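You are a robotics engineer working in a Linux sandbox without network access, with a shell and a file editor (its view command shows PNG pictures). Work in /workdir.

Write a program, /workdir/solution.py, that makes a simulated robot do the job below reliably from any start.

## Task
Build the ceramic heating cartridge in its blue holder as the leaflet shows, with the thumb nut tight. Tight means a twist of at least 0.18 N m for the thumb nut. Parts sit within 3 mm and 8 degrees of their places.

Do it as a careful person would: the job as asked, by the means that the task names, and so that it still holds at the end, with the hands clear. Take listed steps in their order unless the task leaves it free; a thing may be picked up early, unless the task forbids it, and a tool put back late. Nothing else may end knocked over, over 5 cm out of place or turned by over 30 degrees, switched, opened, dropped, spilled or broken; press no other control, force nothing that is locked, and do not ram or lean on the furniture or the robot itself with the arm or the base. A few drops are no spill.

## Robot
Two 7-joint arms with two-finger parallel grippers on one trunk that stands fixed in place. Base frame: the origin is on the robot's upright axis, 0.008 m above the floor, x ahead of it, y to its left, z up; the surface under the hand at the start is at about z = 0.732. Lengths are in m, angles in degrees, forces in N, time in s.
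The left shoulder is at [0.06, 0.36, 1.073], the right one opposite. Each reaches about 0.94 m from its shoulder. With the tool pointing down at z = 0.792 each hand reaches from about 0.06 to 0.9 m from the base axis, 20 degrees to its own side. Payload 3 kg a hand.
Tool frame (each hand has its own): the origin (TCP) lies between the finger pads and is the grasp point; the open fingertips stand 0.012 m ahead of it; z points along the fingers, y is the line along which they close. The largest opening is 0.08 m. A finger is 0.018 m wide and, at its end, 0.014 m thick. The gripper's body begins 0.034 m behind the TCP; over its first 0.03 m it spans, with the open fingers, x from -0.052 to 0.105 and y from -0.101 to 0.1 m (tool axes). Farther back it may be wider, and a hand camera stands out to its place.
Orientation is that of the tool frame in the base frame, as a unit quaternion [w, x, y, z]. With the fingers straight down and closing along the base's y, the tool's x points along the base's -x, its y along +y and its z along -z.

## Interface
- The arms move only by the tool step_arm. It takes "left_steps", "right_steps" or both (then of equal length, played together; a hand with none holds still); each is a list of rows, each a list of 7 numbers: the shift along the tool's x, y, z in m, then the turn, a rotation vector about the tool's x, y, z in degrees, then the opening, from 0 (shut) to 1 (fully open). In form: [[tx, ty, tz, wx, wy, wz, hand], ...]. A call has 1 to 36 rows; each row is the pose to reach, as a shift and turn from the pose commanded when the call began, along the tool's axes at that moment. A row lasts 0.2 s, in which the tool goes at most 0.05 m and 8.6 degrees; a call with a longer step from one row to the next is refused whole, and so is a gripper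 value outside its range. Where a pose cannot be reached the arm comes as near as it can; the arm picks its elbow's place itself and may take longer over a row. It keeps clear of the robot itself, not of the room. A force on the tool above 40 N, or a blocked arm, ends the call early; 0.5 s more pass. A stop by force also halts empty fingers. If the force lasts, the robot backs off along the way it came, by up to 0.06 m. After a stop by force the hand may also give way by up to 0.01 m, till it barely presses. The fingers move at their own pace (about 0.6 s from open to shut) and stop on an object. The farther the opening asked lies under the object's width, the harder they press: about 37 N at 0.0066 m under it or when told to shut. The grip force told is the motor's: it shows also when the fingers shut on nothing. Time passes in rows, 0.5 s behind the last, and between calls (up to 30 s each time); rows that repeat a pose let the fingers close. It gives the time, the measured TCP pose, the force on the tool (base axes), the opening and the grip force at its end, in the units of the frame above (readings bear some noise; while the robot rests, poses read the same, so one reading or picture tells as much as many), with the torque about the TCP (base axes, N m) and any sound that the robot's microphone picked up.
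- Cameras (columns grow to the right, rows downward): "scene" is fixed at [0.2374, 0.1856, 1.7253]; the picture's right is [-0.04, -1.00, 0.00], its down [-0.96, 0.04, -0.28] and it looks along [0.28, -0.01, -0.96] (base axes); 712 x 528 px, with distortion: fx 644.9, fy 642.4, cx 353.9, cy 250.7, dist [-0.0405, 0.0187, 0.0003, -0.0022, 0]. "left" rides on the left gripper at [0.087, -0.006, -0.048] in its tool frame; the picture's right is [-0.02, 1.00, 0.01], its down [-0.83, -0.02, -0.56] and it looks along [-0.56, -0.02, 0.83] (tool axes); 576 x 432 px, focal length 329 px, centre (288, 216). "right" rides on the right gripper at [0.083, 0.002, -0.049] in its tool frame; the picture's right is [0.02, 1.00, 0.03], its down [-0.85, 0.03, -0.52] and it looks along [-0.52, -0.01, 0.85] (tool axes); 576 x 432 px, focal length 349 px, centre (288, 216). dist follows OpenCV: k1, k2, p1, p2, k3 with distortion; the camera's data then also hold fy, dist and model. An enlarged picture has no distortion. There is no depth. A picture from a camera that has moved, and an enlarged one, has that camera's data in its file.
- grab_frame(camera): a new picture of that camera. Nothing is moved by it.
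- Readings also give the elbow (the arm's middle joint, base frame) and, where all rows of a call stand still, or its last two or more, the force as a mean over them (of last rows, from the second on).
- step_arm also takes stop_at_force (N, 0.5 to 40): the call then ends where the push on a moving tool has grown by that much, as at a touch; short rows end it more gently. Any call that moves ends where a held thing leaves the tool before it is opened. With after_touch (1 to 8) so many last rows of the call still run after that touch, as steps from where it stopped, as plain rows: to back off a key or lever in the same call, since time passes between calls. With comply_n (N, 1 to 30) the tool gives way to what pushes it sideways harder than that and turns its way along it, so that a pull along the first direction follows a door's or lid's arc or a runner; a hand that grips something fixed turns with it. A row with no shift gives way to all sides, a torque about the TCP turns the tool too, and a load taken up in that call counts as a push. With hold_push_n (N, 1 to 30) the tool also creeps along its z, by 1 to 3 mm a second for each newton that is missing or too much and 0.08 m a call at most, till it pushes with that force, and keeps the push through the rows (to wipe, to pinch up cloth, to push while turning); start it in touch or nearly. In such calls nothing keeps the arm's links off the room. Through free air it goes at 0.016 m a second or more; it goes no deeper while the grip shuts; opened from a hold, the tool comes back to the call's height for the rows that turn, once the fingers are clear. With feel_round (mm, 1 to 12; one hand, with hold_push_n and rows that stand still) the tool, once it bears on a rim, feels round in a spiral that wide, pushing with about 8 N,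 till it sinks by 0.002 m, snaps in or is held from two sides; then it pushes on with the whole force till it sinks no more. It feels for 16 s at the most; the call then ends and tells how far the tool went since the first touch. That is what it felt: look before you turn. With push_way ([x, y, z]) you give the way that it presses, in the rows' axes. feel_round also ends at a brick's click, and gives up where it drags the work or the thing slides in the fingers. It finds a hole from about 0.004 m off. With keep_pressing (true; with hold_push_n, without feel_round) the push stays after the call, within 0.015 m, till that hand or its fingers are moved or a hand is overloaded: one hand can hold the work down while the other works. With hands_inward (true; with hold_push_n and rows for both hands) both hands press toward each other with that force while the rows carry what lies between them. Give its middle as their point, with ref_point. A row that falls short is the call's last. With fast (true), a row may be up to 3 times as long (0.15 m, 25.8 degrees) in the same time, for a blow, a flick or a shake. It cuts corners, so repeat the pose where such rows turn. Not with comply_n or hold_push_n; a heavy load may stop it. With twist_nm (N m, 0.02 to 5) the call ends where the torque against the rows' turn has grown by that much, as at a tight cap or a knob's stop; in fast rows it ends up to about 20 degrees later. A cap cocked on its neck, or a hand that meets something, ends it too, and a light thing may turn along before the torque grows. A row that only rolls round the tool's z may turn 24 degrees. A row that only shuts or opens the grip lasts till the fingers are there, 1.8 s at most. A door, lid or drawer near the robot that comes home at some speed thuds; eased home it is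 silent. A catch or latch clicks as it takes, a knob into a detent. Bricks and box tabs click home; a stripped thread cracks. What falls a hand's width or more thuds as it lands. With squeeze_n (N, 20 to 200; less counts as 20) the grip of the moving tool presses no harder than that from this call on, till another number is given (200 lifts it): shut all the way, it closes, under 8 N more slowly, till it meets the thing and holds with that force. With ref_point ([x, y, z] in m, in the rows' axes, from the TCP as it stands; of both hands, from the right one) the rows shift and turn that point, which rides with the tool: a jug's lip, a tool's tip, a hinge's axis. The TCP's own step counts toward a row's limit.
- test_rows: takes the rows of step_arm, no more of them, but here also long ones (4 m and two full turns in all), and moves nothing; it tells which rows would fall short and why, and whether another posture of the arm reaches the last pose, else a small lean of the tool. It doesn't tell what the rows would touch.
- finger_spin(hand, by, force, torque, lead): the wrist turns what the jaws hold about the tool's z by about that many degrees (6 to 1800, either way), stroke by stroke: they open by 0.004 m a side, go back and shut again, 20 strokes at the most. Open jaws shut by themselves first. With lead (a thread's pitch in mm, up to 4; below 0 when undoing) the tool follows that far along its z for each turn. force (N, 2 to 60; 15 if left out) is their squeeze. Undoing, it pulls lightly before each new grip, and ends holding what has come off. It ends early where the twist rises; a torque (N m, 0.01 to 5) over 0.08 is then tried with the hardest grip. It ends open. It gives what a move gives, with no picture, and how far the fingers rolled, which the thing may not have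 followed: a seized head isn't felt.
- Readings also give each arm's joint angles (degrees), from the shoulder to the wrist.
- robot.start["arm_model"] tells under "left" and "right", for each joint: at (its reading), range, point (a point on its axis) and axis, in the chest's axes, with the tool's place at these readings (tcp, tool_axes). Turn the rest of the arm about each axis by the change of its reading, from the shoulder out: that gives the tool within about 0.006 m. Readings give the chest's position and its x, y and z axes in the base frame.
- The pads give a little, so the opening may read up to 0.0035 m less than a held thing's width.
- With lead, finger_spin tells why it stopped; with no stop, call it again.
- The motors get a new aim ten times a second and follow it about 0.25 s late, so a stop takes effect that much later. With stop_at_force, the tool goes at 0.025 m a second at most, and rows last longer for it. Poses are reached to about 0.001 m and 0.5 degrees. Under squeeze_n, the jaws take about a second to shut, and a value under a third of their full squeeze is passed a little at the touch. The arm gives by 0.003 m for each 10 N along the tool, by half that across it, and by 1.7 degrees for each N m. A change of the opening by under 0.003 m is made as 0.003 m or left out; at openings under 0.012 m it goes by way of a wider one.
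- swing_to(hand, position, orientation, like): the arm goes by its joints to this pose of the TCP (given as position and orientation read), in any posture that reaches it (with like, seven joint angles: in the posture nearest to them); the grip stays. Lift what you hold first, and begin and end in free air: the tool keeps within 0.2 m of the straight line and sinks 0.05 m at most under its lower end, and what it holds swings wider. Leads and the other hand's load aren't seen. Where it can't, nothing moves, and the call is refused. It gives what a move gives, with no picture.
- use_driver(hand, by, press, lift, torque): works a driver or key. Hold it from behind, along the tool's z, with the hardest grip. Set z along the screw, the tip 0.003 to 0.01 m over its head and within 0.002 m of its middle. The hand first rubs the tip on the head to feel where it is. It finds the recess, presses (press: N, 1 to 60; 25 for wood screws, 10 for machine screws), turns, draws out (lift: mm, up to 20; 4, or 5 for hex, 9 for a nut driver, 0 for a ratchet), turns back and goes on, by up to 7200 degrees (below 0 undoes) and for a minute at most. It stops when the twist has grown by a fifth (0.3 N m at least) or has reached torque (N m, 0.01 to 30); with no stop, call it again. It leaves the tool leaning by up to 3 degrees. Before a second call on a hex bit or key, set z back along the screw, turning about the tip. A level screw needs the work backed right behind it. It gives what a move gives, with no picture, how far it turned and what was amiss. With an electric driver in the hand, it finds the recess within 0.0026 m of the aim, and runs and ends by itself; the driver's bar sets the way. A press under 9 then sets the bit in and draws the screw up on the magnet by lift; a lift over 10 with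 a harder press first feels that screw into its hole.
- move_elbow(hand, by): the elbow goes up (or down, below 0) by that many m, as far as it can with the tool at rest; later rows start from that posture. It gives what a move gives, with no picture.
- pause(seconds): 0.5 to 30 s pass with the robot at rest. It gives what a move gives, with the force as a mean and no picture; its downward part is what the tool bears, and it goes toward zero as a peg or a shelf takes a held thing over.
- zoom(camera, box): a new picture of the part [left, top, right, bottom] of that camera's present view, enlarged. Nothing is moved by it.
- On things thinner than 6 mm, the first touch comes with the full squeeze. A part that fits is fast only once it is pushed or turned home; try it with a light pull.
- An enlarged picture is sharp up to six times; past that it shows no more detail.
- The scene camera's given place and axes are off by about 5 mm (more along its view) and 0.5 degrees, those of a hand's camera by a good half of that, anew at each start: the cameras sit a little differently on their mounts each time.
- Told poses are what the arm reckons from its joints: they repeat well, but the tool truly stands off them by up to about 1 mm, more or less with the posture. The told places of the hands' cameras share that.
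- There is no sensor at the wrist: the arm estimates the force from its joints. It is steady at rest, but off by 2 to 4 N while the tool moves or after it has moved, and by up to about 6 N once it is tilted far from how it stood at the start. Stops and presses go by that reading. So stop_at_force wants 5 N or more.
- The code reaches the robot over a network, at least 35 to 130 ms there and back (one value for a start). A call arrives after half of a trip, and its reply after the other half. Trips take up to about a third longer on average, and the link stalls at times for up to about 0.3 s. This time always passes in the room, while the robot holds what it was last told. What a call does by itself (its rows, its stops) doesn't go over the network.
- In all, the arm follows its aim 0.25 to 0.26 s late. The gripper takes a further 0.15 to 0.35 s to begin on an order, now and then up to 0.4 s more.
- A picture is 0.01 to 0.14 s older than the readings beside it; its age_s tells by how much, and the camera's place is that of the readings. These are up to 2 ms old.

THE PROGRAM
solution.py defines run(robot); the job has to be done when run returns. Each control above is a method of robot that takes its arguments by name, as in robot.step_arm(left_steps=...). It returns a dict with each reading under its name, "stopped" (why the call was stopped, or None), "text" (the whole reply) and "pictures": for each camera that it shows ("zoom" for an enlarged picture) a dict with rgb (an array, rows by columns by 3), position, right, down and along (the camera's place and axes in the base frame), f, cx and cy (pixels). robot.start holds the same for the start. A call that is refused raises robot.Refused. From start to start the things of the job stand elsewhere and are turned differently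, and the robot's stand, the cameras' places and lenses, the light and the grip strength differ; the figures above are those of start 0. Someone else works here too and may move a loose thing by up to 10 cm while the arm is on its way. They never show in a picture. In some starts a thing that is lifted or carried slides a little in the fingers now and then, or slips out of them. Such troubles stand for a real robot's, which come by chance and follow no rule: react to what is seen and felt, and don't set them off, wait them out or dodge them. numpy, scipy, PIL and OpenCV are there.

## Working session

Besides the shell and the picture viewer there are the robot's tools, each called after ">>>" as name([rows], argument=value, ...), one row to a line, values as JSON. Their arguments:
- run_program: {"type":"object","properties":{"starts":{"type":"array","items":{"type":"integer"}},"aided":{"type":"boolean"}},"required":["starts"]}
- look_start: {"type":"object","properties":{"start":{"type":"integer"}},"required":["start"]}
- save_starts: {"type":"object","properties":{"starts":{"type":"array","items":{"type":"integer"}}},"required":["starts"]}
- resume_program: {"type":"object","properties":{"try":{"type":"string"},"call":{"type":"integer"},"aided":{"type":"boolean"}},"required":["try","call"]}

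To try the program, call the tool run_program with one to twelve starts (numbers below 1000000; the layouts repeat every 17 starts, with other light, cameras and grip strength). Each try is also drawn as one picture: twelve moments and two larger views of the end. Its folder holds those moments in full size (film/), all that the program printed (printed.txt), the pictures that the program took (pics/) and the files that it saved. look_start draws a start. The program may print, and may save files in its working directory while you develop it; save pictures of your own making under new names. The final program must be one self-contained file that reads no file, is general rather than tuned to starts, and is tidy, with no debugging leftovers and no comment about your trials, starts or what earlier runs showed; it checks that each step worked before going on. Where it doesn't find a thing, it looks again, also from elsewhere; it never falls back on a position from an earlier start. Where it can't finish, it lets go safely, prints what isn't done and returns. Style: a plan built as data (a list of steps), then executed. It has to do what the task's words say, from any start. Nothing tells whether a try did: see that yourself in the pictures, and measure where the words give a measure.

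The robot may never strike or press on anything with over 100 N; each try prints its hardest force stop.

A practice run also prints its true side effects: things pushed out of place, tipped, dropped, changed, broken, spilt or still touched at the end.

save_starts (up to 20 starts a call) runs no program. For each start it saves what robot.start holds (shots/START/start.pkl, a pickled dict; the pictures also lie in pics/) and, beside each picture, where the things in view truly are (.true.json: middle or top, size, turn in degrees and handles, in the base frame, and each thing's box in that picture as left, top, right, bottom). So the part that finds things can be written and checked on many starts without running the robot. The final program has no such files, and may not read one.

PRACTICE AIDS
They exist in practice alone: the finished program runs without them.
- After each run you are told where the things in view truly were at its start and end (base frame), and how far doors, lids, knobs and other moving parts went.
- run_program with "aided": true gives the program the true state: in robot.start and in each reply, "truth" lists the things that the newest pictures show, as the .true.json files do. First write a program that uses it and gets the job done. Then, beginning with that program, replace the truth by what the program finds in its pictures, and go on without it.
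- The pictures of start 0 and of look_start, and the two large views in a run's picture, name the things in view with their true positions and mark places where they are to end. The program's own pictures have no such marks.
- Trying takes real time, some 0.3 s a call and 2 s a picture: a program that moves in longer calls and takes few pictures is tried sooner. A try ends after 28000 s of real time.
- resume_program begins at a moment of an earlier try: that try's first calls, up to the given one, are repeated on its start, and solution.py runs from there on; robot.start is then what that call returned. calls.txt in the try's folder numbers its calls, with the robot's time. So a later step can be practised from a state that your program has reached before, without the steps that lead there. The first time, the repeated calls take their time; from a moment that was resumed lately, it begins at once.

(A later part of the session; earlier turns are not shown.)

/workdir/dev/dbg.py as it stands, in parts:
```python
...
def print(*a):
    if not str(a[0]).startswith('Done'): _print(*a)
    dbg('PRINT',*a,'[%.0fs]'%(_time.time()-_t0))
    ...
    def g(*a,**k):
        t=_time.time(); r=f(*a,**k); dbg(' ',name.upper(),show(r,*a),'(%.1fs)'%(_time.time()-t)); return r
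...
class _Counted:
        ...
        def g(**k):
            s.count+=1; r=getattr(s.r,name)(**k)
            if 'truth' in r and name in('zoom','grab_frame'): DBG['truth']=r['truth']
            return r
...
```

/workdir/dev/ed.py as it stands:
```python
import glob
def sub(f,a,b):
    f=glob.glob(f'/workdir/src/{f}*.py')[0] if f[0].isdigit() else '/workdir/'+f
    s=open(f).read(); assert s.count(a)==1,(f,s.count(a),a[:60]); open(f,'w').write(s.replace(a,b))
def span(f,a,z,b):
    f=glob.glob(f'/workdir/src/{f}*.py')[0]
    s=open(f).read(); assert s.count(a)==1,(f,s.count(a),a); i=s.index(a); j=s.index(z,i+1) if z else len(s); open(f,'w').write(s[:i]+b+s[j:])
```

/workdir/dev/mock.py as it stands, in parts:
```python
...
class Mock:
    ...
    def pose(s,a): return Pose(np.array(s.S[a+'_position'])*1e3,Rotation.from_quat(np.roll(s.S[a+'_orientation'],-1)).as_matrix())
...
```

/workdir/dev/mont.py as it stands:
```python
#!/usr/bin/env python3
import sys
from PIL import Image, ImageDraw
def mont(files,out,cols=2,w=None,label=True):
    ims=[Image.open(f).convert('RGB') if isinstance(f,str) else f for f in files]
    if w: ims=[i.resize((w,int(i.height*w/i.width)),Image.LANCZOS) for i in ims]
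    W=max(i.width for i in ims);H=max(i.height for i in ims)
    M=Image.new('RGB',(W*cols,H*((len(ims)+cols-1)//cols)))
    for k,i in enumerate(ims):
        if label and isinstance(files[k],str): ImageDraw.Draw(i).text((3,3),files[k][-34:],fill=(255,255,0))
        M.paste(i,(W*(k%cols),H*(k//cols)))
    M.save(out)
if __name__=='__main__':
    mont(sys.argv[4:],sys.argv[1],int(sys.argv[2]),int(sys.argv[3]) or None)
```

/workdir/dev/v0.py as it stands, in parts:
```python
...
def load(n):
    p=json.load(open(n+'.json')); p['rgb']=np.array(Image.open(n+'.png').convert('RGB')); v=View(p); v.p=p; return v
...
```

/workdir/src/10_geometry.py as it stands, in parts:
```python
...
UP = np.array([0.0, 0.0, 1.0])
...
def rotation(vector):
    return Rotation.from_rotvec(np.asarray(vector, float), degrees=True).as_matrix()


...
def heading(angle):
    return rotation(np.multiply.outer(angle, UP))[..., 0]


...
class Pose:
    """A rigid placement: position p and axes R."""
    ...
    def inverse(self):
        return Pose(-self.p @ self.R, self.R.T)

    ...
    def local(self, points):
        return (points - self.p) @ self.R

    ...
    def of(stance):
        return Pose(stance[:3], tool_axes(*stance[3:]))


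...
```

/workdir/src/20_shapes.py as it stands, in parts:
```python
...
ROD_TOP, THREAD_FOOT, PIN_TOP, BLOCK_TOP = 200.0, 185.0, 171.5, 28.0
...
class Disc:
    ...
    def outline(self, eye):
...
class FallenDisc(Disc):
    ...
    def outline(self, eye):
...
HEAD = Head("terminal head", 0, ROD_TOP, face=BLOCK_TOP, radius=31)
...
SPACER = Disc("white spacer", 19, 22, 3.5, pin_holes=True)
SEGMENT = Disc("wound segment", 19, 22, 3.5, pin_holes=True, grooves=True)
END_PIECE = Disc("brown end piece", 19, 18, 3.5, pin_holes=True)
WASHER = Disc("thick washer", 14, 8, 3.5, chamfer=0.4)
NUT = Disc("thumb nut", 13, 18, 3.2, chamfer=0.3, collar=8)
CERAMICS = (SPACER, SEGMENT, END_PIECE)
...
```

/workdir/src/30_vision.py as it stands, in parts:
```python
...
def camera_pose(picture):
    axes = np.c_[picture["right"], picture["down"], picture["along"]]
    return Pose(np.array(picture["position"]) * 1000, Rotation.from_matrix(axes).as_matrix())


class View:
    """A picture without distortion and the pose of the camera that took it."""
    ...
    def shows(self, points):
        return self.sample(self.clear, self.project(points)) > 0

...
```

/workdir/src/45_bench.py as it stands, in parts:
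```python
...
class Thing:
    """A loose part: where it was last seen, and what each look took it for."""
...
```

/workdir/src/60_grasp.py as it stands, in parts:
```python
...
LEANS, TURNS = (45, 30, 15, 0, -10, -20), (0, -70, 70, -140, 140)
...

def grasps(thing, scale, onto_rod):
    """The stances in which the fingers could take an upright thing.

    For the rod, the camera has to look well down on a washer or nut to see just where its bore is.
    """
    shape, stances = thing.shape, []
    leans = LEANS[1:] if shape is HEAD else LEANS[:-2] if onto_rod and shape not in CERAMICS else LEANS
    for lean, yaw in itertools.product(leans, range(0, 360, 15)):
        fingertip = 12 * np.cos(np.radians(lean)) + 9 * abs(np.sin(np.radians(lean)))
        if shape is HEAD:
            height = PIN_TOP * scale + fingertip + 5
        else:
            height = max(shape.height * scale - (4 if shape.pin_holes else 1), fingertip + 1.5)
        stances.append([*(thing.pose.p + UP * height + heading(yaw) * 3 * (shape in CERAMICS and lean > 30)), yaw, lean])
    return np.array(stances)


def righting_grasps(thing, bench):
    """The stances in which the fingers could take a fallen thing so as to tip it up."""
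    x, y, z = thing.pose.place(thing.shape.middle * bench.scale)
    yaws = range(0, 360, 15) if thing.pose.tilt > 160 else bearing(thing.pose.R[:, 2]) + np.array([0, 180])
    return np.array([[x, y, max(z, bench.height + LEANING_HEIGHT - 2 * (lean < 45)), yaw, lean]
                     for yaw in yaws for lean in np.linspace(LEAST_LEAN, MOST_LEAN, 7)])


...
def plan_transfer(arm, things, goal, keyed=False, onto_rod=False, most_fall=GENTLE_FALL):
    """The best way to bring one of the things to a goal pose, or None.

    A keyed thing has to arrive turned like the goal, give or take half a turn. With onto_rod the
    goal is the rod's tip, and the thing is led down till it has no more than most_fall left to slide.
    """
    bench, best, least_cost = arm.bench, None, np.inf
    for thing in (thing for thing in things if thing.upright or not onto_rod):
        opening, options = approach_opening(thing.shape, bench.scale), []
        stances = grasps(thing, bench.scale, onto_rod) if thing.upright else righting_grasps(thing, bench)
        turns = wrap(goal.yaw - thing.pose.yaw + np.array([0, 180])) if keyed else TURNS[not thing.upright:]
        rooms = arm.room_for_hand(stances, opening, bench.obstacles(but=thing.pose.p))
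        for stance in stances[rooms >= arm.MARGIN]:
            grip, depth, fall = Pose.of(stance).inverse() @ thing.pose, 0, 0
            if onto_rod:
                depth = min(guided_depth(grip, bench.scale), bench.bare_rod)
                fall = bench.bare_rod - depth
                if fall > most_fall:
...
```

```bash
cd /workdir && python3 dev/mont.py /tmp/m.png 3 420 runs/031_start109/fit132_0.jpg runs/031_start109/fit133_0.jpg runs/031_start109/fit156_0.jpg
```

```text
(no output)
```

View /tmp/m.png

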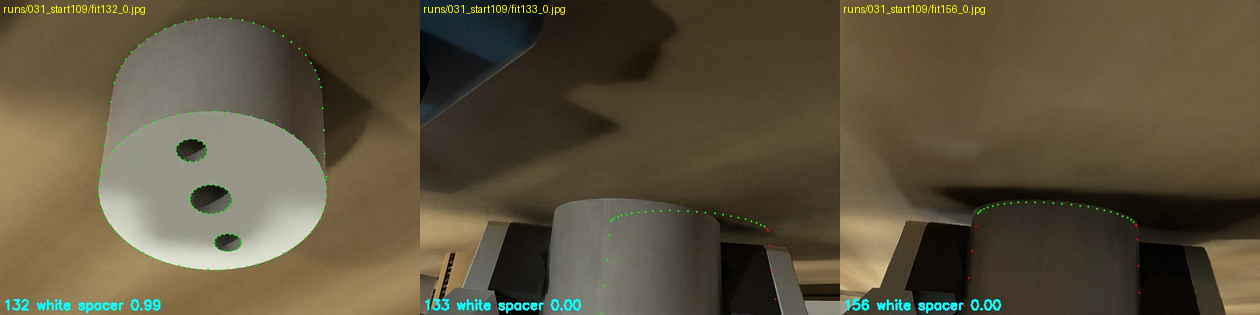

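```bash
cd /workdir && cat dev/dbg.py | head -80; cat > /tmp/a.py <<'E'
import pickle,glob,sys,numpy as np
sys.path.insert(0,'dev')
exec(''.join(open(f).read() for f in sorted(glob.glob('src/*.py'))))
for f in sorted(glob.glob('shots/*/start.pkl'),key=lambda f:int(f.split('/')[1])):
    s=pickle.load(open(f,'rb')); out=[]
    for side in ('left','right'):
        pic=s['pictures'][side]
        ax=Rotation.from_quat(np.roll(s[f"{side}_orientation"], -1)).as_matrix()
        P=Pose(np.array(s[f"{side}_position"])*1000,ax); m=P.inverse()@camera_pose(pic)
        l=m.local(np.zeros(3)); out.append((m.p.round(),round(pic['f']),(l[:2]/l[2]*pic['f']+[pic['cx'],pic['cy']]).round()))
    print(f.split('/')[1],*out[0],*out[1])
E
python3 /tmp/a.py; ls runs/031_start109/pics | head -5
```

```text
# ======== development harness (not part of the solution)
import pickle as _pk, time as _time, traceback as _tb, sys as _sys
from PIL import Image as _Im
np.set_printoptions(precision=2,suppress=True,linewidth=200)
Pose.__repr__=lambda s:f"<{s.p.round(2)} yaw {s.yaw:.1f} tilt {s.tilt:.1f}>"
_n=[0]; _log=open('log.txt','w'); _t0=_time.time()
_print=print
def dbg(*a): _print(*a,file=_log,flush=True)
def print(*a):
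    if not str(a[0]).startswith('Done'): _print(*a)
    dbg('PRINT',*a,'[%.0fs]'%(_time.time()-_t0))
def overlay(view,shape,pose,scale,text=''):
    im=np.clip(view.rgb*(1.3 if view.rgb.mean()<90 else 1),0,255).astype(np.uint8)
    if shape:
        P,_=view.outline(shape,pose,scale)
        for u,s in zip(view.project(P),view.shows(P)):
            if np.abs(u).max()<5000: cv2.circle(im,tuple(np.round(u).astype(int).tolist()),1,(0,255,0) if s else (255,0,0),-1)
    cv2.putText(im,text,(4,im.shape[0]-8),0,0.6,(0,255,255),2)
    return im
_fit=fit; DBG={'fit':True}
def _show(views,shape,pose,scale,r,more=''):
    _n[0]+=1; f=_sys._getframe(2)
    while f.f_code.co_name in('measure','measure_head','best_fit','<genexpr>','<listcomp>'): f=f.f_back
    dbg(f'  fit#{_n[0]}',f.f_code.co_name,shape.name,r[0],'sup %.2f'%r[1],'moved',r[0].p-pose.p,more)
    for k,v in enumerate(views):
        _Im.fromarray(overlay(v,shape,r[0],scale,f'{_n[0]} {shape.name} {r[1]:.2f}')).save(f'fit{_n[0]:03d}_{k}.jpg',quality=88)
def fit(views,shape,pose,scale,freedom,reach=1.0):
    r=_fit(views,shape,pose,scale,freedom,reach)
    if DBG['fit']: _show(views,shape,pose,scale,r)
    else: DBG['sup'].append(round(r[1],2))
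    return r
_bf=best_fit
def best_fit(views,shape,guesses,scale,freedom,reach=1.0):
    on=DBG['fit']; DBG['fit']=False
    if on: DBG['sup']=[]
    r=_bf(views,shape,guesses,scale,freedom,reach); DBG['fit']=on
    if on: _show(views,shape,guesses[0],scale,r,DBG['sup'])
    return r
_rec=recognise; _recs=open('recs.pkl','wb')
def recognise(view,place,scale,*a):
    DBG['fit']=False; DBG['sup']=[]; r=_rec(view,place,scale,*a); DBG['fit']=True; _n[0]+=1
    _pk.dump(dict(n=_n[0],png=cv2.imencode('.png',view.rgb)[1],f=view.focal,c=view.centre,p=view.pose.p,R=view.pose.R,clear=np.packbits(view.clear),place=place,scale=scale),_recs); _recs.flush()
    dbg(f'  rec#{_n[0]}',place.round(),r and r[0].name,r and r[1],DBG['sup'])
    _Im.fromarray(overlay(view,*(r or (None,None)),scale,f'{_n[0]} {r and r[0].name}')).save(f'fit{_n[0]:03d}_0.jpg',quality=80)
    return r
def _wrap(name,show,owner=None):
    f=getattr(owner,name) if owner else globals()[name]
    def g(*a,**k):
        t=_time.time(); r=f(*a,**k); dbg(' ',name.upper(),show(r,*a),'(%.1fs)'%(_time.time()-t)); return r
    setattr(owner,name,g) if owner else globals().__setitem__(name,g)
_wrap('calibrate',lambda r,arm,*a:(r,arm.mount_error.p,rotation_vector(arm.mount_error.R)))
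_wrap('find_holder',lambda r,*a:r)
_wrap('find_bench_edge',lambda r,*a:r)
_wrap('plan_transfer',lambda r,arm,*a:(arm.side,r and (r.thing.shape.name,r.grasp,r.arrival)))
_wrap('look_around',lambda r,arm,*a:[(t.shape.name[:5],t.looks,t.pose.p[:2].round().tolist()) for t in arm.bench.loose])
_call=Arm.call
def _c(self,control,**a):
    r=_call(self,control,**a); s=self.side
    ex=[l for l in r['text'].split('\n') if not l.startswith(('left_','right_','time_s','chest','left joints','right joints'))]
    o={k:v for k,v in a.items() if not k.endswith('_steps') and k not in('position','orientation','like','hand')}
    dbg(f"#{self.robot.count} t={r.get('time_s')} {s[0]} {control} n={len(a.get(s+'_steps',[]))} {o or ''} p={self.pose.p} yaw {self.pose.yaw:.1f} lean {self.pose.lean:.1f} w={self.width:.1f} g={r.get(s+'_finger_force')} F={self.force} M={self.moment[2]} q={self.joints.round(0).astype(int)}",(r['stopped'] or '')[:110],[e for e in ex if e!=r['stopped']] or '')
    return r
Arm.call=_c
class _Counted:
    def __init__(s,robot): s.r=robot; s.count=0; s.start=robot.start; s.Refused=robot.Refused
    def __getattr__(s,name):
        def g(**k):
            s.count+=1; r=getattr(s.r,name)(**k)
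            if 'truth' in r and name in('zoom','grab_frame'): DBG['truth']=r['truth']
            return r
        return g
_init=Job.__init__
def _i(self,*a): _init(self,*a); DBG['job']=self
Job.__init__=_i
_run=run
def run(robot):
    try: _run(_Counted(robot))
    except Exception: print(_tb.format_exc())
0 [ 88.  -5. -49.] 329 [316. 379.] [ 84.   4. -50.] 349 [272. 400.]
1 [ 87.  -3. -50.] 373 [304. 405.] [ 88.  -3. -52.] 319 [314. 371.]
2 [ 90.  -4. -51.] 378 [314. 438.] [ 92.   2. -55.] 353 [271. 415.]
3 [ 91.  -3. -51.] 318 [302. 380.] [ 86.   5. -53.] 342 [265. 358.]
4 [ 93.  -4. -52.] 379 [303. 377.] [ 83.  -4. -49.] 313 [297. 364.]
5 [ 85.   5. -54.] 346 [290. 368.] [ 90.  -5. -52.] 322 [311. 364.]
6 [ 92.   0. -55.] 373 [297. 429.] [ 93.   6. -50.] 368 [300. 382.]
7 [ 92.   0. -50.] 382 [284. 377.] [ 90.  -1. -54.] 392 [289. 359.]
8 [ 84.   2. -50.] 389 [294. 432.] [ 91.   6. -49.] 323 [267. 396.]
9 [ 92.   1. -50.] 373 [265. 373.] [ 84.  -3. -51.] 375 [323. 416.]
10 [ 84.   1. -52.] 331 [265. 364.] [ 90.  -0. -54.] 363 [275. 353.]
11 [ 85.   3. -52.] 324 [264. 352.] [ 87.   3. -50.] 339 [305. 354.]
12 [ 90.  -1. -56.] 334 [293. 333.] [ 87.  -4. -54.] 319 [291. 341.]
13 [ 94.  -4. -54.] 351 [311. 404.] [ 94.   3. -52.] 328 [245. 381.]
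14 [ 92.  -5. -53.] 350 [297. 361.] [ 85.   2. -48.] 353 [282. 417.]
15 [ 87.   5. -50.] 354 [294. 376.] [ 89.   1. -54.] 384 [299. 410.]
16 [ 90.   3. -55.] 352 [271. 358.] [ 96.  -0. -54.] 391 [305. 384.]
17 [ 84.  -5. -52.] 362 [306. 341.] [ 90.  -1. -49.] 334 [317. 378.]
18 [ 84.   2. -52.] 383 [263. 372.] [ 88.  -4. -49.] 315 [284. 359.]
19 [ 89.  -1. -52.] 320 [294. 363.] [ 84.   4. -49.] 376 [284. 366.]
20 [ 85.  -4. -54.] 317 [290. 379.] [ 92.   6. -49.] 330 [270. 361.]
21 [ 85.   1. -52.] 312 [258. 337.] [ 91.  -3. -50.] 358 [326. 439.]
22 [ 85.  -1. -50.] 335 [300. 366.] [ 86.   4. -51.] 352 [275. 385.]
23 [ 90.  -4. -55.] 343 [273. 368.] [ 87.   6. -53.] 375 [230. 408.]
24 [ 92.  -3. -55.] 344 [312. 408.] [ 90.   3. -54.] 349 [278. 355.]
25 [ 89.   1. -56.] 352 [272. 357.] [ 84.   2. -51.] 387 [275. 389.]
26 [ 92.  -1. -50.] 310 [283. 387.] [ 85.   1. -52.] 393 [260. 374.]
27 [ 89.   5. -54.] 315 [242. 377.] [ 89.   5. -50.] 373 [243. 427.]
28 [ 85.   4. -50.] 368 [267. 368.] [ 90.   5. -48.] 317 [288. 368.]
29 [ 89.  -4. -50.] 348 [297. 378.] [ 87.   7. -53.] 360 [247. 386.]
30 [ 87.   6. -51.] 319 [264. 366.] [ 85.  -2. -50.] 338 [295. 353.]
31 [ 86.  -5. -54.] 312 [277. 325.] [ 94.   1. -53.] 326 [289. 406.]
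32 [ 91.  -4. -55.] 313 [281. 336.] [ 93.   5. -55.] 312 [257. 333.]
33 [ 92.  -5. -52.] 356 [281. 358.] [ 88.   5. -54.] 347 [251. 409.]
34 [ 88.  -2. -51.] 339 [308. 410.] [ 91.   6. -52.] 356 [290. 416.]
5100 [ 89.   3. -54.] 388 [296. 371.] [ 89.  -4. -55.] 377 [323. 363.]
170000 [ 92.   1. -54.] 339 [301. 355.] [ 85.  -3. -50.] 327 [309. 363.]
000_left.json
000_left.png
000_right.json
000_right.png
000_scene.json
```

```bash
cd /workdir && cat runs/031_start109/pics/000_left.json | tr -d ' \n' | cut -c1-500; echo; cat > /tmp/a.py <<'E'
import pickle,glob,sys,numpy as np
sys.path.insert(0,'dev')
exec(''.join(open(f).read() for f in sorted(glob.glob('src/*.py'))))
for n in (0,1,2,6,8):
    s=pickle.load(open(f'shots/{n}/start.pkl','rb')); side='left'
    pic=s['pictures'][side]
    ax=Rotation.from_quat(np.roll(s[f"{side}_orientation"], -1)).as_matrix()
    P=Pose(np.array(s[f"{side}_position"])*1000,ax); m=P.inverse()@camera_pose(pic)
    for shape in (SPACER,END_PIECE,WASHER,NUT):
        t=Thing(Pose()); t.votes[shape]=1; out=[]
        for st in grasps(t,1.0,False):
            if st[3]!=90: continue
            cam=Pose.of(st)@m
            pts=shape.outline(cam.p)[:,:3]; l=cam.local(pts); row=l[:,1]/l[:,2]*pic['f']+pic['cy']
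            l=cam.local(UP*shape.face)
            out.append('%d: %.2f (%d)'%(st[4],(row<430).mean(),l[1]/l[2]*pic['f']+pic['cy']))
        print(n,shape.name,out)
E
python3 /tmp/a.py; for r in runs/*_start{2,6,8,109}; do echo $r; grep -h "check_grip" $r/log.txt 2>/dev/null| awk '{for(i=1;i<=NF;i++) if($i=="sup") printf "%s ",$(i+1)}'; echo; grep -h Trouble $r/printed.txt | head -3; done
```

```text
{"position":[0.3976,0.1994,1.0406],"right":[-0.0402,0.9967,-0.0705],"down":[0.8311,0.0726,0.5515],"along":[0.5547,-0.0365,-0.8312],"f":389.9,"cx":288.0,"cy":216.0,"age_s":0.032}

0 white spacer ['45: 0.89 (370)', '30: 0.87 (387)', '15: 0.90 (390)', '0: 1.00 (393)', '-10: 1.00 (394)', '-20: 1.00 (395)']
0 brown end piece ['45: 0.90 (368)', '30: 0.90 (381)', '15: 0.93 (386)', '0: 1.00 (393)', '-10: 1.00 (390)', '-20: 1.00 (387)']
0 thick washer ['45: 1.00 (370)', '30: 1.00 (362)', '15: 1.00 (358)', '0: 1.00 (359)', '-10: 1.00 (353)', '-20: 1.00 (348)']
0 thumb nut ['45: 0.96 (379)', '30: 1.00 (380)', '15: 1.00 (381)', '0: 1.00 (382)', '-10: 1.00 (382)', '-20: 1.00 (382)']
1 white spacer ['45: 0.82 (395)', '30: 0.81 (414)', '15: 0.81 (418)', '0: 0.82 (421)', '-10: 0.83 (422)', '-20: 0.88 (423)']
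1 brown end piece ['45: 0.83 (392)', '30: 0.82 (408)', '15: 0.82 (413)', '0: 0.82 (421)', '-10: 0.85 (418)', '-20: 1.00 (414)']
1 thick washer ['45: 0.83 (395)', '30: 0.91 (386)', '15: 1.00 (381)', '0: 1.00 (383)', '-10: 1.00 (375)', '-20: 1.00 (370)']
1 thumb nut ['45: 0.80 (405)', '30: 0.81 (406)', '15: 0.83 (407)', '0: 0.89 (408)', '-10: 1.00 (409)', '-20: 1.00 (409)']
2 white spacer ['45: 0.59 (428)', '30: 0.39 (448)', '15: 0.38 (452)', '0: 0.35 (455)', '-10: 0.30 (456)', '-20: 0.22 (457)']
2 brown end piece ['45: 0.62 (425)', '30: 0.43 (441)', '15: 0.40 (446)', '0: 0.34 (455)', '-10: 0.32 (452)', '-20: 0.22 (448)']
2 thick washer ['45: 0.63 (427)', '30: 0.74 (418)', '15: 0.81 (413)', '0: 0.82 (415)', '-10: 1.00 (407)', '-20: 1.00 (401)']
2 thumb nut ['45: 0.55 (438)', '30: 0.56 (440)', '15: 0.52 (441)', '0: 0.48 (441)', '-10: 0.44 (442)', '-20: 0.28 (442)']
6 white spacer ['45: 0.68 (419)', '30: 0.49 (438)', '15: 0.41 (442)', '0: 0.38 (445)', '-10: 0.35 (446)', '-20: 0.24 (447)']
6 brown end piece ['45: 0.72 (417)', '30: 0.56 (432)', '15: 0.48 (437)', '0: 0.38 (445)', '-10: 0.37 (442)', '-20: 0.35 (438)']
6 thick washer ['45: 0.68 (420)', '30: 0.79 (411)', '15: 0.83 (407)', '0: 0.87 (408)', '-10: 1.00 (401)', '-20: 1.00 (395)']
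6 thumb nut ['45: 0.62 (430)', '30: 0.62 (431)', '15: 0.62 (432)', '0: 0.62 (433)', '-10: 0.59 (433)', '-20: 0.50 (433)']
8 white spacer ['45: 0.62 (421)', '30: 0.43 (442)', '15: 0.39 (447)', '0: 0.38 (450)', '-10: 0.33 (452)', '-20: 0.21 (453)']
8 brown end piece ['45: 0.69 (418)', '30: 0.53 (436)', '15: 0.43 (441)', '0: 0.38 (450)', '-10: 0.37 (447)', '-20: 0.34 (443)']
8 thick washer ['45: 0.66 (422)', '30: 0.78 (412)', '15: 0.82 (407)', '0: 0.85 (408)', '-10: 1.00 (400)', '-20: 1.00 (394)']
8 thumb nut ['45: 0.60 (433)', '30: 0.60 (434)', '15: 0.60 (435)', '0: 0.56 (436)', '-10: 0.50 (437)', '-20: 0.46 (437)']
runs/009_start2

runs/009_start6

runs/009_start8

runs/025_start109

Trouble with 'screw the thumb nut tight': the thumb nut is not tight
runs/030_start109
1.00 0.82 
runs/031_start109
0.56 0.97 0.00 0.00 0.00 0.00 
Trouble with 'drop': the white spacer does not lie in the fingers as it should
Trouble with 'drop': the white spacer does not lie in the fingers as it should
Trouble with 'drop': the white spacer does not lie in the fingers as it should
```

```bash
cd /workdir && grep -n "PLAN_TRANSFER\|Trouble\|force on\|grown\|fit#" runs/025_start109/log.txt | grep -v calibrate | cut -c1-170 | head -90
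```

```text
134:  PLAN_TRANSFER ('left', ('terminal head', array([705.42, 318.32, 931.03,  90.  ,   0.  ]), np.float64(-166.3850184637929))) (0.4s)
139:  fit#87 best_fit terminal head's block <[706.16 319.95 744.58] yaw 65.8 z [0. 0.]> sup 0.84 moved [ 0.07  0.04 -0.4 ]
140:  fit#88 best_fit terminal head <[706.14 319.93 744.54] yaw 65.7 z [0. 0.]> sup 0.86 moved [-0.02 -0.01 -0.04]
141:  fit#89 best_fit terminal head <[706.16 319.92 744.53] yaw 155.8 z [0. 0.]> sup 0.59 moved [-0.   -0.02 -0.05]
145:  fit#90 best_fit terminal head <[706.25 320.17 744.76] yaw 65.8 z [0. 0.]> sup 0.87 moved [ 0.11  0.24 -0.22]
146:  fit#91 best_fit terminal head <[706.25 320.17 744.76] yaw 65.8 z [0. 0.]> sup 0.87 moved [ 0.11  0.24 -0.22]
147:  fit#92 best_fit terminal head <[706.25 320.17 744.76] yaw 65.8 z [0. 0.]> sup 0.87 moved [ 0.11  0.24 -0.22]
151:  fit#93 best_fit terminal head <[640.94  55.69 790.83] yaw -100.5 z [ 0.01 -0.01]> sup 0.86 moved [-0.18  0.31  0.17]
152:  fit#94 best_fit terminal head <[640.94  55.69 790.83] yaw -100.5 z [ 0.01 -0.01]> sup 0.86 moved [-0.18  0.31  0.17]
153:  fit#95 best_fit terminal head <[640.94  55.69 790.83] yaw -100.5 z [ 0.01 -0.01]> sup 0.86 moved [-0.18  0.31  0.17]
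154:  fit#96 seat_head blue holder <[641.54  55.89 744.38] yaw 79.4 z [-0. -0.]> sup 0.60 moved [-0.18 -0.29 -0.6 ]
156:  fit#97 best_fit terminal head <[641.18  55.48 777.14] yaw -100.4 z [0. 0.]> sup 0.88 moved [ 0.24 -0.27 -0.29]
157:  fit#98 best_fit terminal head <[641.18  55.48 777.14] yaw -100.4 z [0. 0.]> sup 0.88 moved [ 0.24 -0.27 -0.29]
158:  fit#99 best_fit terminal head <[641.18  55.48 777.14] yaw -100.4 z [0. 0.]> sup 0.88 moved [ 0.24 -0.27 -0.29]
159:  fit#100 seat_head blue holder <[641.71  55.98 744.  ] yaw 79.4 z [ 0. -0.]> sup 0.76 moved [-0.01 -0.2  -0.98]
165:  fit#101 best_fit terminal head <[642.6   55.43 751.56] yaw -100.9 z [ 0. -0.]> sup 0.86 moved [ 0.89 -0.55 -1.3 ]
166:  fit#102 best_fit terminal head <[642.6   55.43 751.56] yaw -100.9 z [ 0. -0.]> sup 0.86 moved [-0.09 -0.37 -1.31]
167:  fit#103 best_fit terminal head <[642.6   55.44 751.57] yaw -100.9 z [ 0. -0.]> sup 0.86 moved [-0.09 -0.36 -1.3 ]
169:  PLAN_TRANSFER ('left', None) (0.2s)
170:  PLAN_TRANSFER ('left', ('white spacer', array([736.82,  32.78, 762.66,  60.  ,  30.  ]), np.int64(-70))) (3.8s)
176:  fit#107 best_fit white spacer <[737.26  33.15 745.33] yaw 139.9 z [ 0. -0.]> sup 1.00 moved [0.07 0.01 0.35]
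180:  fit#108 best_fit white spacer <[737.86  32.68 745.47] yaw 140.3 z [-0. -0.]> sup 1.00 moved [ 0.23 -0.14  0.49]
185:#143 t=182.6 l step_arm n=7 {'stop_at_force': 6} p=[603.4 272.7 762.4] yaw -10.3 lean 29.8 w=36.7 g=23.3 F=[-1.2 -0.2 -0.5] q=[16 44 -7 99  5 67 -4] stopped in row 7 
189:  PLAN_TRANSFER ('left', ('white spacer', array([606.41, 272.06, 762.66, 345.  ,  45.  ]), np.float64(-170.89132125253104))) (0.4s)
192:  fit#110 best_fit white spacer <[603.46 272.35 745.37] yaw 69.7 z [-0.  0.]> sup 1.00 moved [0.02 0.05 0.39]
196:  fit#111 best_fit white spacer <[603.37 272.74 745.4 ] yaw 69.5 z [-0.  0.]> sup 1.00 moved [-0.26 -0.08  0.42]
200:  fit#112 best_fit white spacer <[588.33  62.4  976.78] yaw -101.5 z [ 0. -0.]> sup 1.00 moved [-0.05  0.07  0.29]
201:  fit#113 best_fit white spacer <[588.33  62.4  976.78] yaw -101.5 z [ 0. -0.]> sup 1.00 moved [ 0.93 -0.13  4.29]
202:  fit#114 best_fit white spacer <[588.33  62.4  976.78] yaw -101.5 z [ 0. -0.]> sup 1.00 moved [2.01 0.17 8.28]
203:  fit#115 sight_rod rod's tip <[642.31  56.18 753.01] yaw -100.6 z [-0. -0.]> sup 0.98 moved [0.07 0.04 0.15]
212:  fit#116 best_fit white spacer <[641.47  56.15 780.05] yaw -100.7 z [ 0. -0.]> sup 0.80 moved [-0.36 -0.12 -0.41]
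214:  PLAN_TRANSFER ('left', None) (0.3s)
215:  PLAN_TRANSFER ('left', None) (2.4s)
216:  PLAN_TRANSFER ('left', None) (2.1s)
217:  PLAN_TRANSFER ('left', None) (1.8s)
218:  PLAN_TRANSFER ('left', None) (2.1s)
219:  PLAN_TRANSFER ('left', None) (1.9s)
220:  PLAN_TRANSFER ('left', None) (2.1s)
222:  PLAN_TRANSFER ('right', None) (3.4s)
223:  PLAN_TRANSFER ('right', None) (3.9s)
224:  PLAN_TRANSFER ('right', ('white spacer', array([ 721.98, -221.16,  762.66,   60.  ,    0.  ]), np.int64(0))) (0.4s)
268:  PLAN_TRANSFER ('right', ('white spacer', array([ 721.98, -221.16,  762.66,  135.  ,    0.  ]), np.int64(0))) (0.7s)
278:  fit#155 best_fit white spacer <[ 722.85 -221.83  745.05] yaw 104.5 z [ 0. -0.]> sup 1.00 moved [-0.04  0.02  0.07]
282:  fit#156 best_fit white spacer <[ 723.28 -221.91  745.45] yaw 104.4 z [ 0. -0.]> sup 1.00 moved [ 0.55 -0.56  0.47]
287:#211 t=312.6 r step_arm n=7 {'stop_at_force': 6} p=[534.4 -33.3 762.6] yaw 135.3 lean 0.0 w=36.7 g=23.1 F=[ 0.6  1.8 -0.2] q=[ 27  36   7 119 -10  26 -94] stopped in 
291:  PLAN_TRANSFER ('left', ('white spacer', array([532.97, -36.41, 762.66, 240.  ,  45.  ]), np.float64(-25.06169355122327))) (0.4s)
295:  fit#159 best_fit white spacer <[534.35 -34.78 745.33] yaw 104.4 z [0. 0.]> sup 1.00 moved [ 0.04 -0.01  0.35]
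299:  fit#160 best_fit white spacer <[534.   -34.36 745.34] yaw 104.6 z [0. 0.]> sup 1.00 moved [0.26 0.06 0.36]
302:  fit#161 best_fit white spacer <[598.1   24.17 977.  ] yaw 79.1 z [0.01 0.  ]> sup 0.98 moved [-0.21 -0.05  0.47]
303:  fit#162 best_fit white spacer <[598.1   24.17 976.99] yaw 79.2 z [0.01 0.  ]> sup 0.98 moved [0.38 0.35 4.46]
304:  fit#163 best_fit white spacer <[598.1   24.17 976.99] yaw 79.2 z [0.01 0.  ]> sup 0.98 moved [0.38 0.35 8.46]
305:  fit#164 sight_rod rod's tip <[642.17  56.09 752.84] yaw -100.6 z [-0. -0.]> sup 0.94 moved [ 0.15  0.11 -0.02]
314:  fit#165 best_fit white spacer <[641.37  55.04 801.93] yaw -100.1 z [ 0. -0.]> sup 0.83 moved [-0.12 -0.16 -0.22]
316:  PLAN_TRANSFER ('left', ('wound segment', array([628.29, -75.46, 762.66, 210.  ,  45.  ]), np.float64(-36.628206409663846))) (0.7s)
321:  fit#169 best_fit wound segment <[630.82 -74.08 745.26] yaw 116.2 z [-0.  0.]> sup 1.00 moved [ 0.08 -0.03  0.28]
325:  fit#170 best_fit wound segment <[630.54 -73.83 745.41] yaw 116.3 z [-0.  0.]> sup 0.99 moved [-0.06 -0.2   0.43]
328:  fit#171 best_fit wound segment <[590.78  62.25 974.95] yaw 82.9 z [-0.04  0.03]> sup 0.92 moved [ 0.7  -0.29 -2.27]
329:  fit#172 best_fit wound segment <[588.99  62.84 974.85] yaw 82.6 z [ 0.04 -0.  ]> sup 1.00 moved [-0.59  0.21  1.63]
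330:  fit#173 best_fit wound segment <[589.06  62.86 974.85] yaw 82.6 z [ 0.04 -0.  ]> sup 1.00 moved [0.46 0.06 5.63]
331:  fit#174 sight_rod rod's tip <[642.47  56.12 753.03] yaw -100.6 z [-0. -0.]> sup 0.99 moved [0.06 0.08 0.16]
340:  fit#175 best_fit wound segment <[642.79  56.65 823.79] yaw -100.4 z [-0. -0.]> sup 0.85 moved [-0.27  0.13 -0.05]
342:  PLAN_TRANSFER ('left', ('wound segment', array([689.5 , 184.6 , 762.66, 195.  ,   0.  ]), np.float64(-12.57306665449181))) (0.5s)
345:  fit#177 best_fit wound segment <[689.47 184.66 745.3 ] yaw 91.9 z [0. 0.]> sup 0.99 moved [ 0.12 -0.06  0.32]
349:  fit#178 best_fit wound segment <[689.59 184.59 745.39] yaw 92.2 z [0. 0.]> sup 1.00 moved [ 0.62 -0.06  0.41]
352:  fit#179 best_fit wound segment <[642.45  55.85 976.17] yaw 71.0 z [0. 0.]> sup 1.00 moved [-0.19  0.16 -0.03]
353:  fit#180 best_fit wound segment <[642.44  55.85 976.16] yaw 71.0 z [0. 0.]> sup 1.00 moved [5.98 0.55 3.97]
354:  fit#181 best_fit wound segment <[653.05  50.99 968.92] yaw 66.6 z [-0.02 -0.02]> sup 0.25 moved [1.7  0.46 0.71]
355:  fit#182 sight_rod rod's tip <[642.52  55.92 752.86] yaw -100.6 z [-0. -0.]> sup 0.92 moved [ 0.1   0.05 -0.01]
363:  fit#183 best_fit wound segment <[641.75  56.5  845.1 ] yaw -101.0 z [ 0. -0.]> sup 0.84 moved [-0.37  0.   -0.42]
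366:  PLAN_TRANSFER ('left', ('wound segment', array([741.75, 121.1 , 762.66, 225.  , -20.  ]), np.float64(4.721183894273395))) (0.9s)
375:  fit#191 best_fit wound segment <[741.9  121.9  745.25] yaw 74.6 z [0. 0.]> sup 1.00 moved [0.18 0.44 0.27]
379:  fit#192 best_fit wound segment <[741.77 122.   745.75] yaw 75.4 z [0. 0.]> sup 1.00 moved [3.95 3.65 0.77]
382:  fit#193 best_fit wound segment <[642.35  56.96 976.09] yaw 70.4 z [-0.  0.]> sup 0.96 moved [-3.76 -2.19 -0.57]
383:  fit#194 best_fit wound segment <[642.15  56.46 973.82] yaw 77.2 z [-0.06 -0.13]> sup 0.68 moved [3.61 5.6  1.16]
384:  fit#195 best_fit wound segment <[633.29  45.32 968.08] yaw 82.4 z [0.07 0.06]> sup 0.25 moved [-4.08 -4.74 -0.58]
385:  fit#196 sight_rod rod's tip <[642.77  55.87 752.56] yaw -100.5 z [ 0. -0.]> sup 0.90 moved [-0.33 -0.45 -0.3 ]
393:  fit#197 best_fit wound segment <[642.87  56.41 867.14] yaw -103.9 z [ 0. -0.]> sup 0.73 moved [ 0.    0.05 -0.07]
395:  PLAN_TRANSFER ('left', ('wound segment', array([736.62, -78.93, 762.66,   0.  , -10.  ]), np.float64(77.86138466994737))) (0.6s)
404:  fit#204 best_fit wound segment <[736.21 -78.94 745.27] yaw 1.6 z [ 0. -0.]> sup 0.88 moved [-0.4  -0.    0.29]
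408:  fit#205 best_fit wound segment <[736.44 -79.67 745.39] yaw 1.3 z [ 0. -0.]> sup 0.98 moved [-0.78 -0.25  0.41]
411:  fit#206 best_fit wound segment <[643.01  56.85 976.69] yaw 78.8 z [-0.01  0.  ]> sup 0.84 moved [ 0.03 -0.56  0.3 ]
412:  fit#207 best_fit wound segment <[635.7   45.05 973.23] yaw 78.4 z [0.1  0.04]> sup 0.21 moved [-2.28 -2.65  0.86]
413:  fit#208 best_fit wound segment <[651.15  62.83 968.58] yaw 82.1 z [0.03 0.  ]> sup 0.39 moved [-1.23 -0.86  0.13]
414:  fit#209 sight_rod rod's tip <[642.89  55.71 752.8 ] yaw -100.7 z [ 0. -0.]> sup 0.73 moved [-0.08  0.13 -0.06]
422:  fit#210 best_fit wound segment <[642.03  56.16 888.57] yaw -100.5 z [ 0. -0.]> sup 0.63 moved [ 0.12  0.27 -0.32]
425:  PLAN_TRANSFER ('left', ('brown end piece', array([ 618.77, -142.86,  758.72,   60.  ,    0.  ]), np.float64(5.40848890403845))) (0.5s)
430:  fit#214 best_fit brown end piece <[ 619.25 -144.4   745.26] yaw 73.9 z [ 0. -0.]> sup 0.97 moved [-0.11 -0.16  0.28]
434:  fit#215 best_fit brown end piece <[ 619.65 -144.26  745.58] yaw 74.0 z [ 0. -0.]> sup 0.96 moved [-0.35 -0.68  0.6 ]
437:  fit#216 best_fit brown end piece <[642.44  54.89 982.01] yaw 79.1 z [0. 0.]> sup 1.00 moved [ 0.37  0.48 -0.56]
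438:  fit#217 best_fit brown end piece <[642.45  54.9  982.01] yaw 79.1 z [0. 0.]> sup 1.00 moved [-1.78 -5.73  3.41]
```

```bash
cd /workdir && cat > /tmp/e.py <<'E'
import sys; sys.path.insert(0,'dev')
from ed import *
span('60','def grasps(thing','def righting_grasps','''def grasps(arm, thing, onto_rod):
    """The stances in which the fingers could take an upright thing, and the camera see it in them.

    For the rod, the camera has to look well down on a washer or nut to see just where its bore is.
    """
    shape, scale, view, stances = thing.shape, arm.bench.scale, View(arm.lens, arm.mount), []

    def in_sight(beyond):
        grip = Pose.of([beyond, 0, height, 0, lean]).inverse()
        return view.shows(view.outline(shape, grip, scale)[0]).mean()

    for lean in LEANS[1:] if shape is HEAD else LEANS[:-2] if onto_rod and shape not in CERAMICS else LEANS:
        fingertip = 12 * np.cos(np.radians(lean)) + 9 * abs(np.sin(np.radians(lean)))
        if shape is HEAD:
            height = PIN_TOP * scale + fingertip + 5
        else:
            height = max(shape.height * scale - (4 if shape.pin_holes else 1), fingertip + 1.5)
        offset = 3 * (shape in CERAMICS and (lean > 30 or in_sight(0) < 0.6))
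        if shape is HEAD or in_sight(offset) > 0.35:
            stances += [[*(thing.pose.p + UP * height + heading(yaw) * offset), yaw, lean] for yaw in range(0, 360, 15)]
    return np.array(stances)


''')
sub('60','grasps(thing, bench.scale, onto_rod)','grasps(arm, thing, onto_rod)')
E
python3 /tmp/e.py; cat > /tmp/a.py <<'E'
import pickle,glob,sys,numpy as np, types
sys.path.insert(0,'dev')
exec(''.join(open(f).read() for f in sorted(glob.glob('src/*.py'))))
for n,side,extra in ((0,'left',0),(2,'left',0),(6,'left',0),(8,'left',0),(21,'right',0),(2,'left',2),(2,'left',4)):
    s=pickle.load(open(f'shots/{n}/start.pkl','rb'))
    pic=s['pictures'][side]
    ax=Rotation.from_quat(np.roll(s[f"{side}_orientation"], -1)).as_matrix()
    P=Pose(np.array(s[f"{side}_position"])*1000,ax); m=P.inverse()@camera_pose(pic)@Pose(R=rotation([extra,0,0]))
    l=m.local(np.zeros(3)); print((l[:2]/l[2]*pic['f']+[pic['cx'],pic['cy']]).round())
    arm=types.SimpleNamespace(lens=pic,mount=m,bench=types.SimpleNamespace(scale=1.0))
    for shape in (SPACER,SEGMENT,END_PIECE,WASHER,NUT):
        t=Thing(Pose()); t.votes[shape]=1; g=grasps(arm,t,False); g=g[g[:,3]==0]
        print(n,shape.name,g[:,[0,4]].tolist())
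E
python3 /tmp/a.py
```

```text
[316. 379.]
0 white spacer [[3.0, 45.0], [0.0, 30.0], [0.0, 15.0], [0.0, 0.0], [0.0, -10.0], [0.0, -20.0]]
0 wound segment [[3.0, 45.0], [0.0, 30.0], [0.0, 15.0], [0.0, 0.0], [0.0, -10.0], [0.0, -20.0]]
0 brown end piece [[3.0, 45.0], [0.0, 30.0], [0.0, 15.0], [0.0, 0.0], [0.0, -10.0], [0.0, -20.0]]
0 thick washer [[0.0, 45.0], [0.0, 30.0], [0.0, 15.0], [0.0, 0.0], [0.0, -10.0], [0.0, -20.0]]
0 thumb nut [[0.0, 45.0], [0.0, 30.0], [0.0, 15.0], [0.0, 0.0], [0.0, -10.0], [0.0, -20.0]]
[314. 438.]
2 white spacer [[3.0, 45.0], [3.0, 30.0], [3.0, 15.0], [3.0, 0.0], [3.0, -10.0]]
2 wound segment [[3.0, 45.0], [3.0, 30.0], [3.0, 15.0], [3.0, 0.0]]
2 brown end piece [[3.0, 45.0], [3.0, 30.0], [3.0, 15.0], [3.0, 0.0], [3.0, -10.0]]
2 thick washer [[0.0, 45.0], [0.0, 30.0], [0.0, 15.0], [0.0, 0.0], [0.0, -10.0], [0.0, -20.0]]
2 thumb nut [[0.0, 45.0], [0.0, 30.0], [0.0, 15.0], [0.0, 0.0], [0.0, -10.0]]
[297. 429.]
6 white spacer [[3.0, 45.0], [3.0, 30.0], [3.0, 15.0], [3.0, 0.0], [3.0, -10.0]]
6 wound segment [[3.0, 45.0], [3.0, 30.0], [3.0, 15.0], [3.0, 0.0], [3.0, -10.0]]
6 brown end piece [[3.0, 45.0], [3.0, 30.0], [3.0, 15.0], [3.0, 0.0], [3.0, -10.0], [3.0, -20.0]]
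6 thick washer [[0.0, 45.0], [0.0, 30.0], [0.0, 15.0], [0.0, 0.0], [0.0, -10.0], [0.0, -20.0]]
6 thumb nut [[0.0, 45.0], [0.0, 30.0], [0.0, 15.0], [0.0, 0.0], [0.0, -10.0], [0.0, -20.0]]
[294. 432.]
8 white spacer [[3.0, 45.0], [3.0, 30.0], [3.0, 15.0], [3.0, 0.0], [3.0, -10.0]]
8 wound segment [[3.0, 45.0], [3.0, 30.0], [3.0, 15.0], [3.0, 0.0], [3.0, -10.0]]
8 brown end piece [[3.0, 45.0], [3.0, 30.0], [3.0, 15.0], [3.0, 0.0], [3.0, -10.0], [3.0, -20.0]]
8 thick washer [[0.0, 45.0], [0.0, 30.0], [0.0, 15.0], [0.0, 0.0], [0.0, -10.0], [0.0, -20.0]]
8 thumb nut [[0.0, 45.0], [0.0, 30.0], [0.0, 15.0], [0.0, 0.0], [0.0, -10.0], [0.0, -20.0]]
[326. 439.]
21 white spacer [[3.0, 45.0], [3.0, 30.0], [3.0, 15.0], [3.0, 0.0]]
21 wound segment [[3.0, 45.0], [3.0, 30.0], [3.0, 15.0], [3.0, 0.0]]
21 brown end piece [[3.0, 45.0], [3.0, 30.0], [3.0, 15.0], [3.0, 0.0], [3.0, -10.0]]
21 thick washer [[0.0, 45.0], [0.0, 30.0], [0.0, 15.0], [0.0, 0.0], [0.0, -10.0], [0.0, -20.0]]
21 thumb nut [[0.0, 45.0], [0.0, 30.0], [0.0, 15.0], [0.0, 0.0], [0.0, -10.0]]
[315. 456.]
2 white spacer [[3.0, 45.0], [3.0, 30.0], [3.0, 15.0], [3.0, 0.0]]
2 wound segment [[3.0, 45.0], [3.0, 30.0], [3.0, 15.0]]
2 brown end piece [[3.0, 45.0], [3.0, 30.0], [3.0, 15.0], [3.0, 0.0]]
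2 thick washer [[0.0, 45.0], [0.0, 30.0], [0.0, 15.0], [0.0, 0.0], [0.0, -10.0], [0.0, -20.0]]
2 thumb nut [[0.0, 45.0], [0.0, 30.0], [0.0, 15.0]]
[315. 475.]
2 white spacer [[3.0, 45.0], [3.0, 30.0], [3.0, 15.0]]
2 wound segment [[3.0, 45.0], [3.0, 30.0]]
2 brown end piece [[3.0, 45.0], [3.0, 30.0], [3.0, 15.0]]
2 thick washer [[0.0, 45.0], [0.0, 30.0], [0.0, 15.0], [0.0, 0.0], [0.0, -10.0], [0.0, -20.0]]Traceback (most recent call last):
  File "/tmp/a.py", line 12, in <module>
    t=Thing(Pose()); t.votes[shape]=1; g=grasps(arm,t,False); g=g[g[:,3]==0]
                                                                  ~^^^^^
IndexError: too many indices for array: array is 1-dimensional, but 2 were indexed
```

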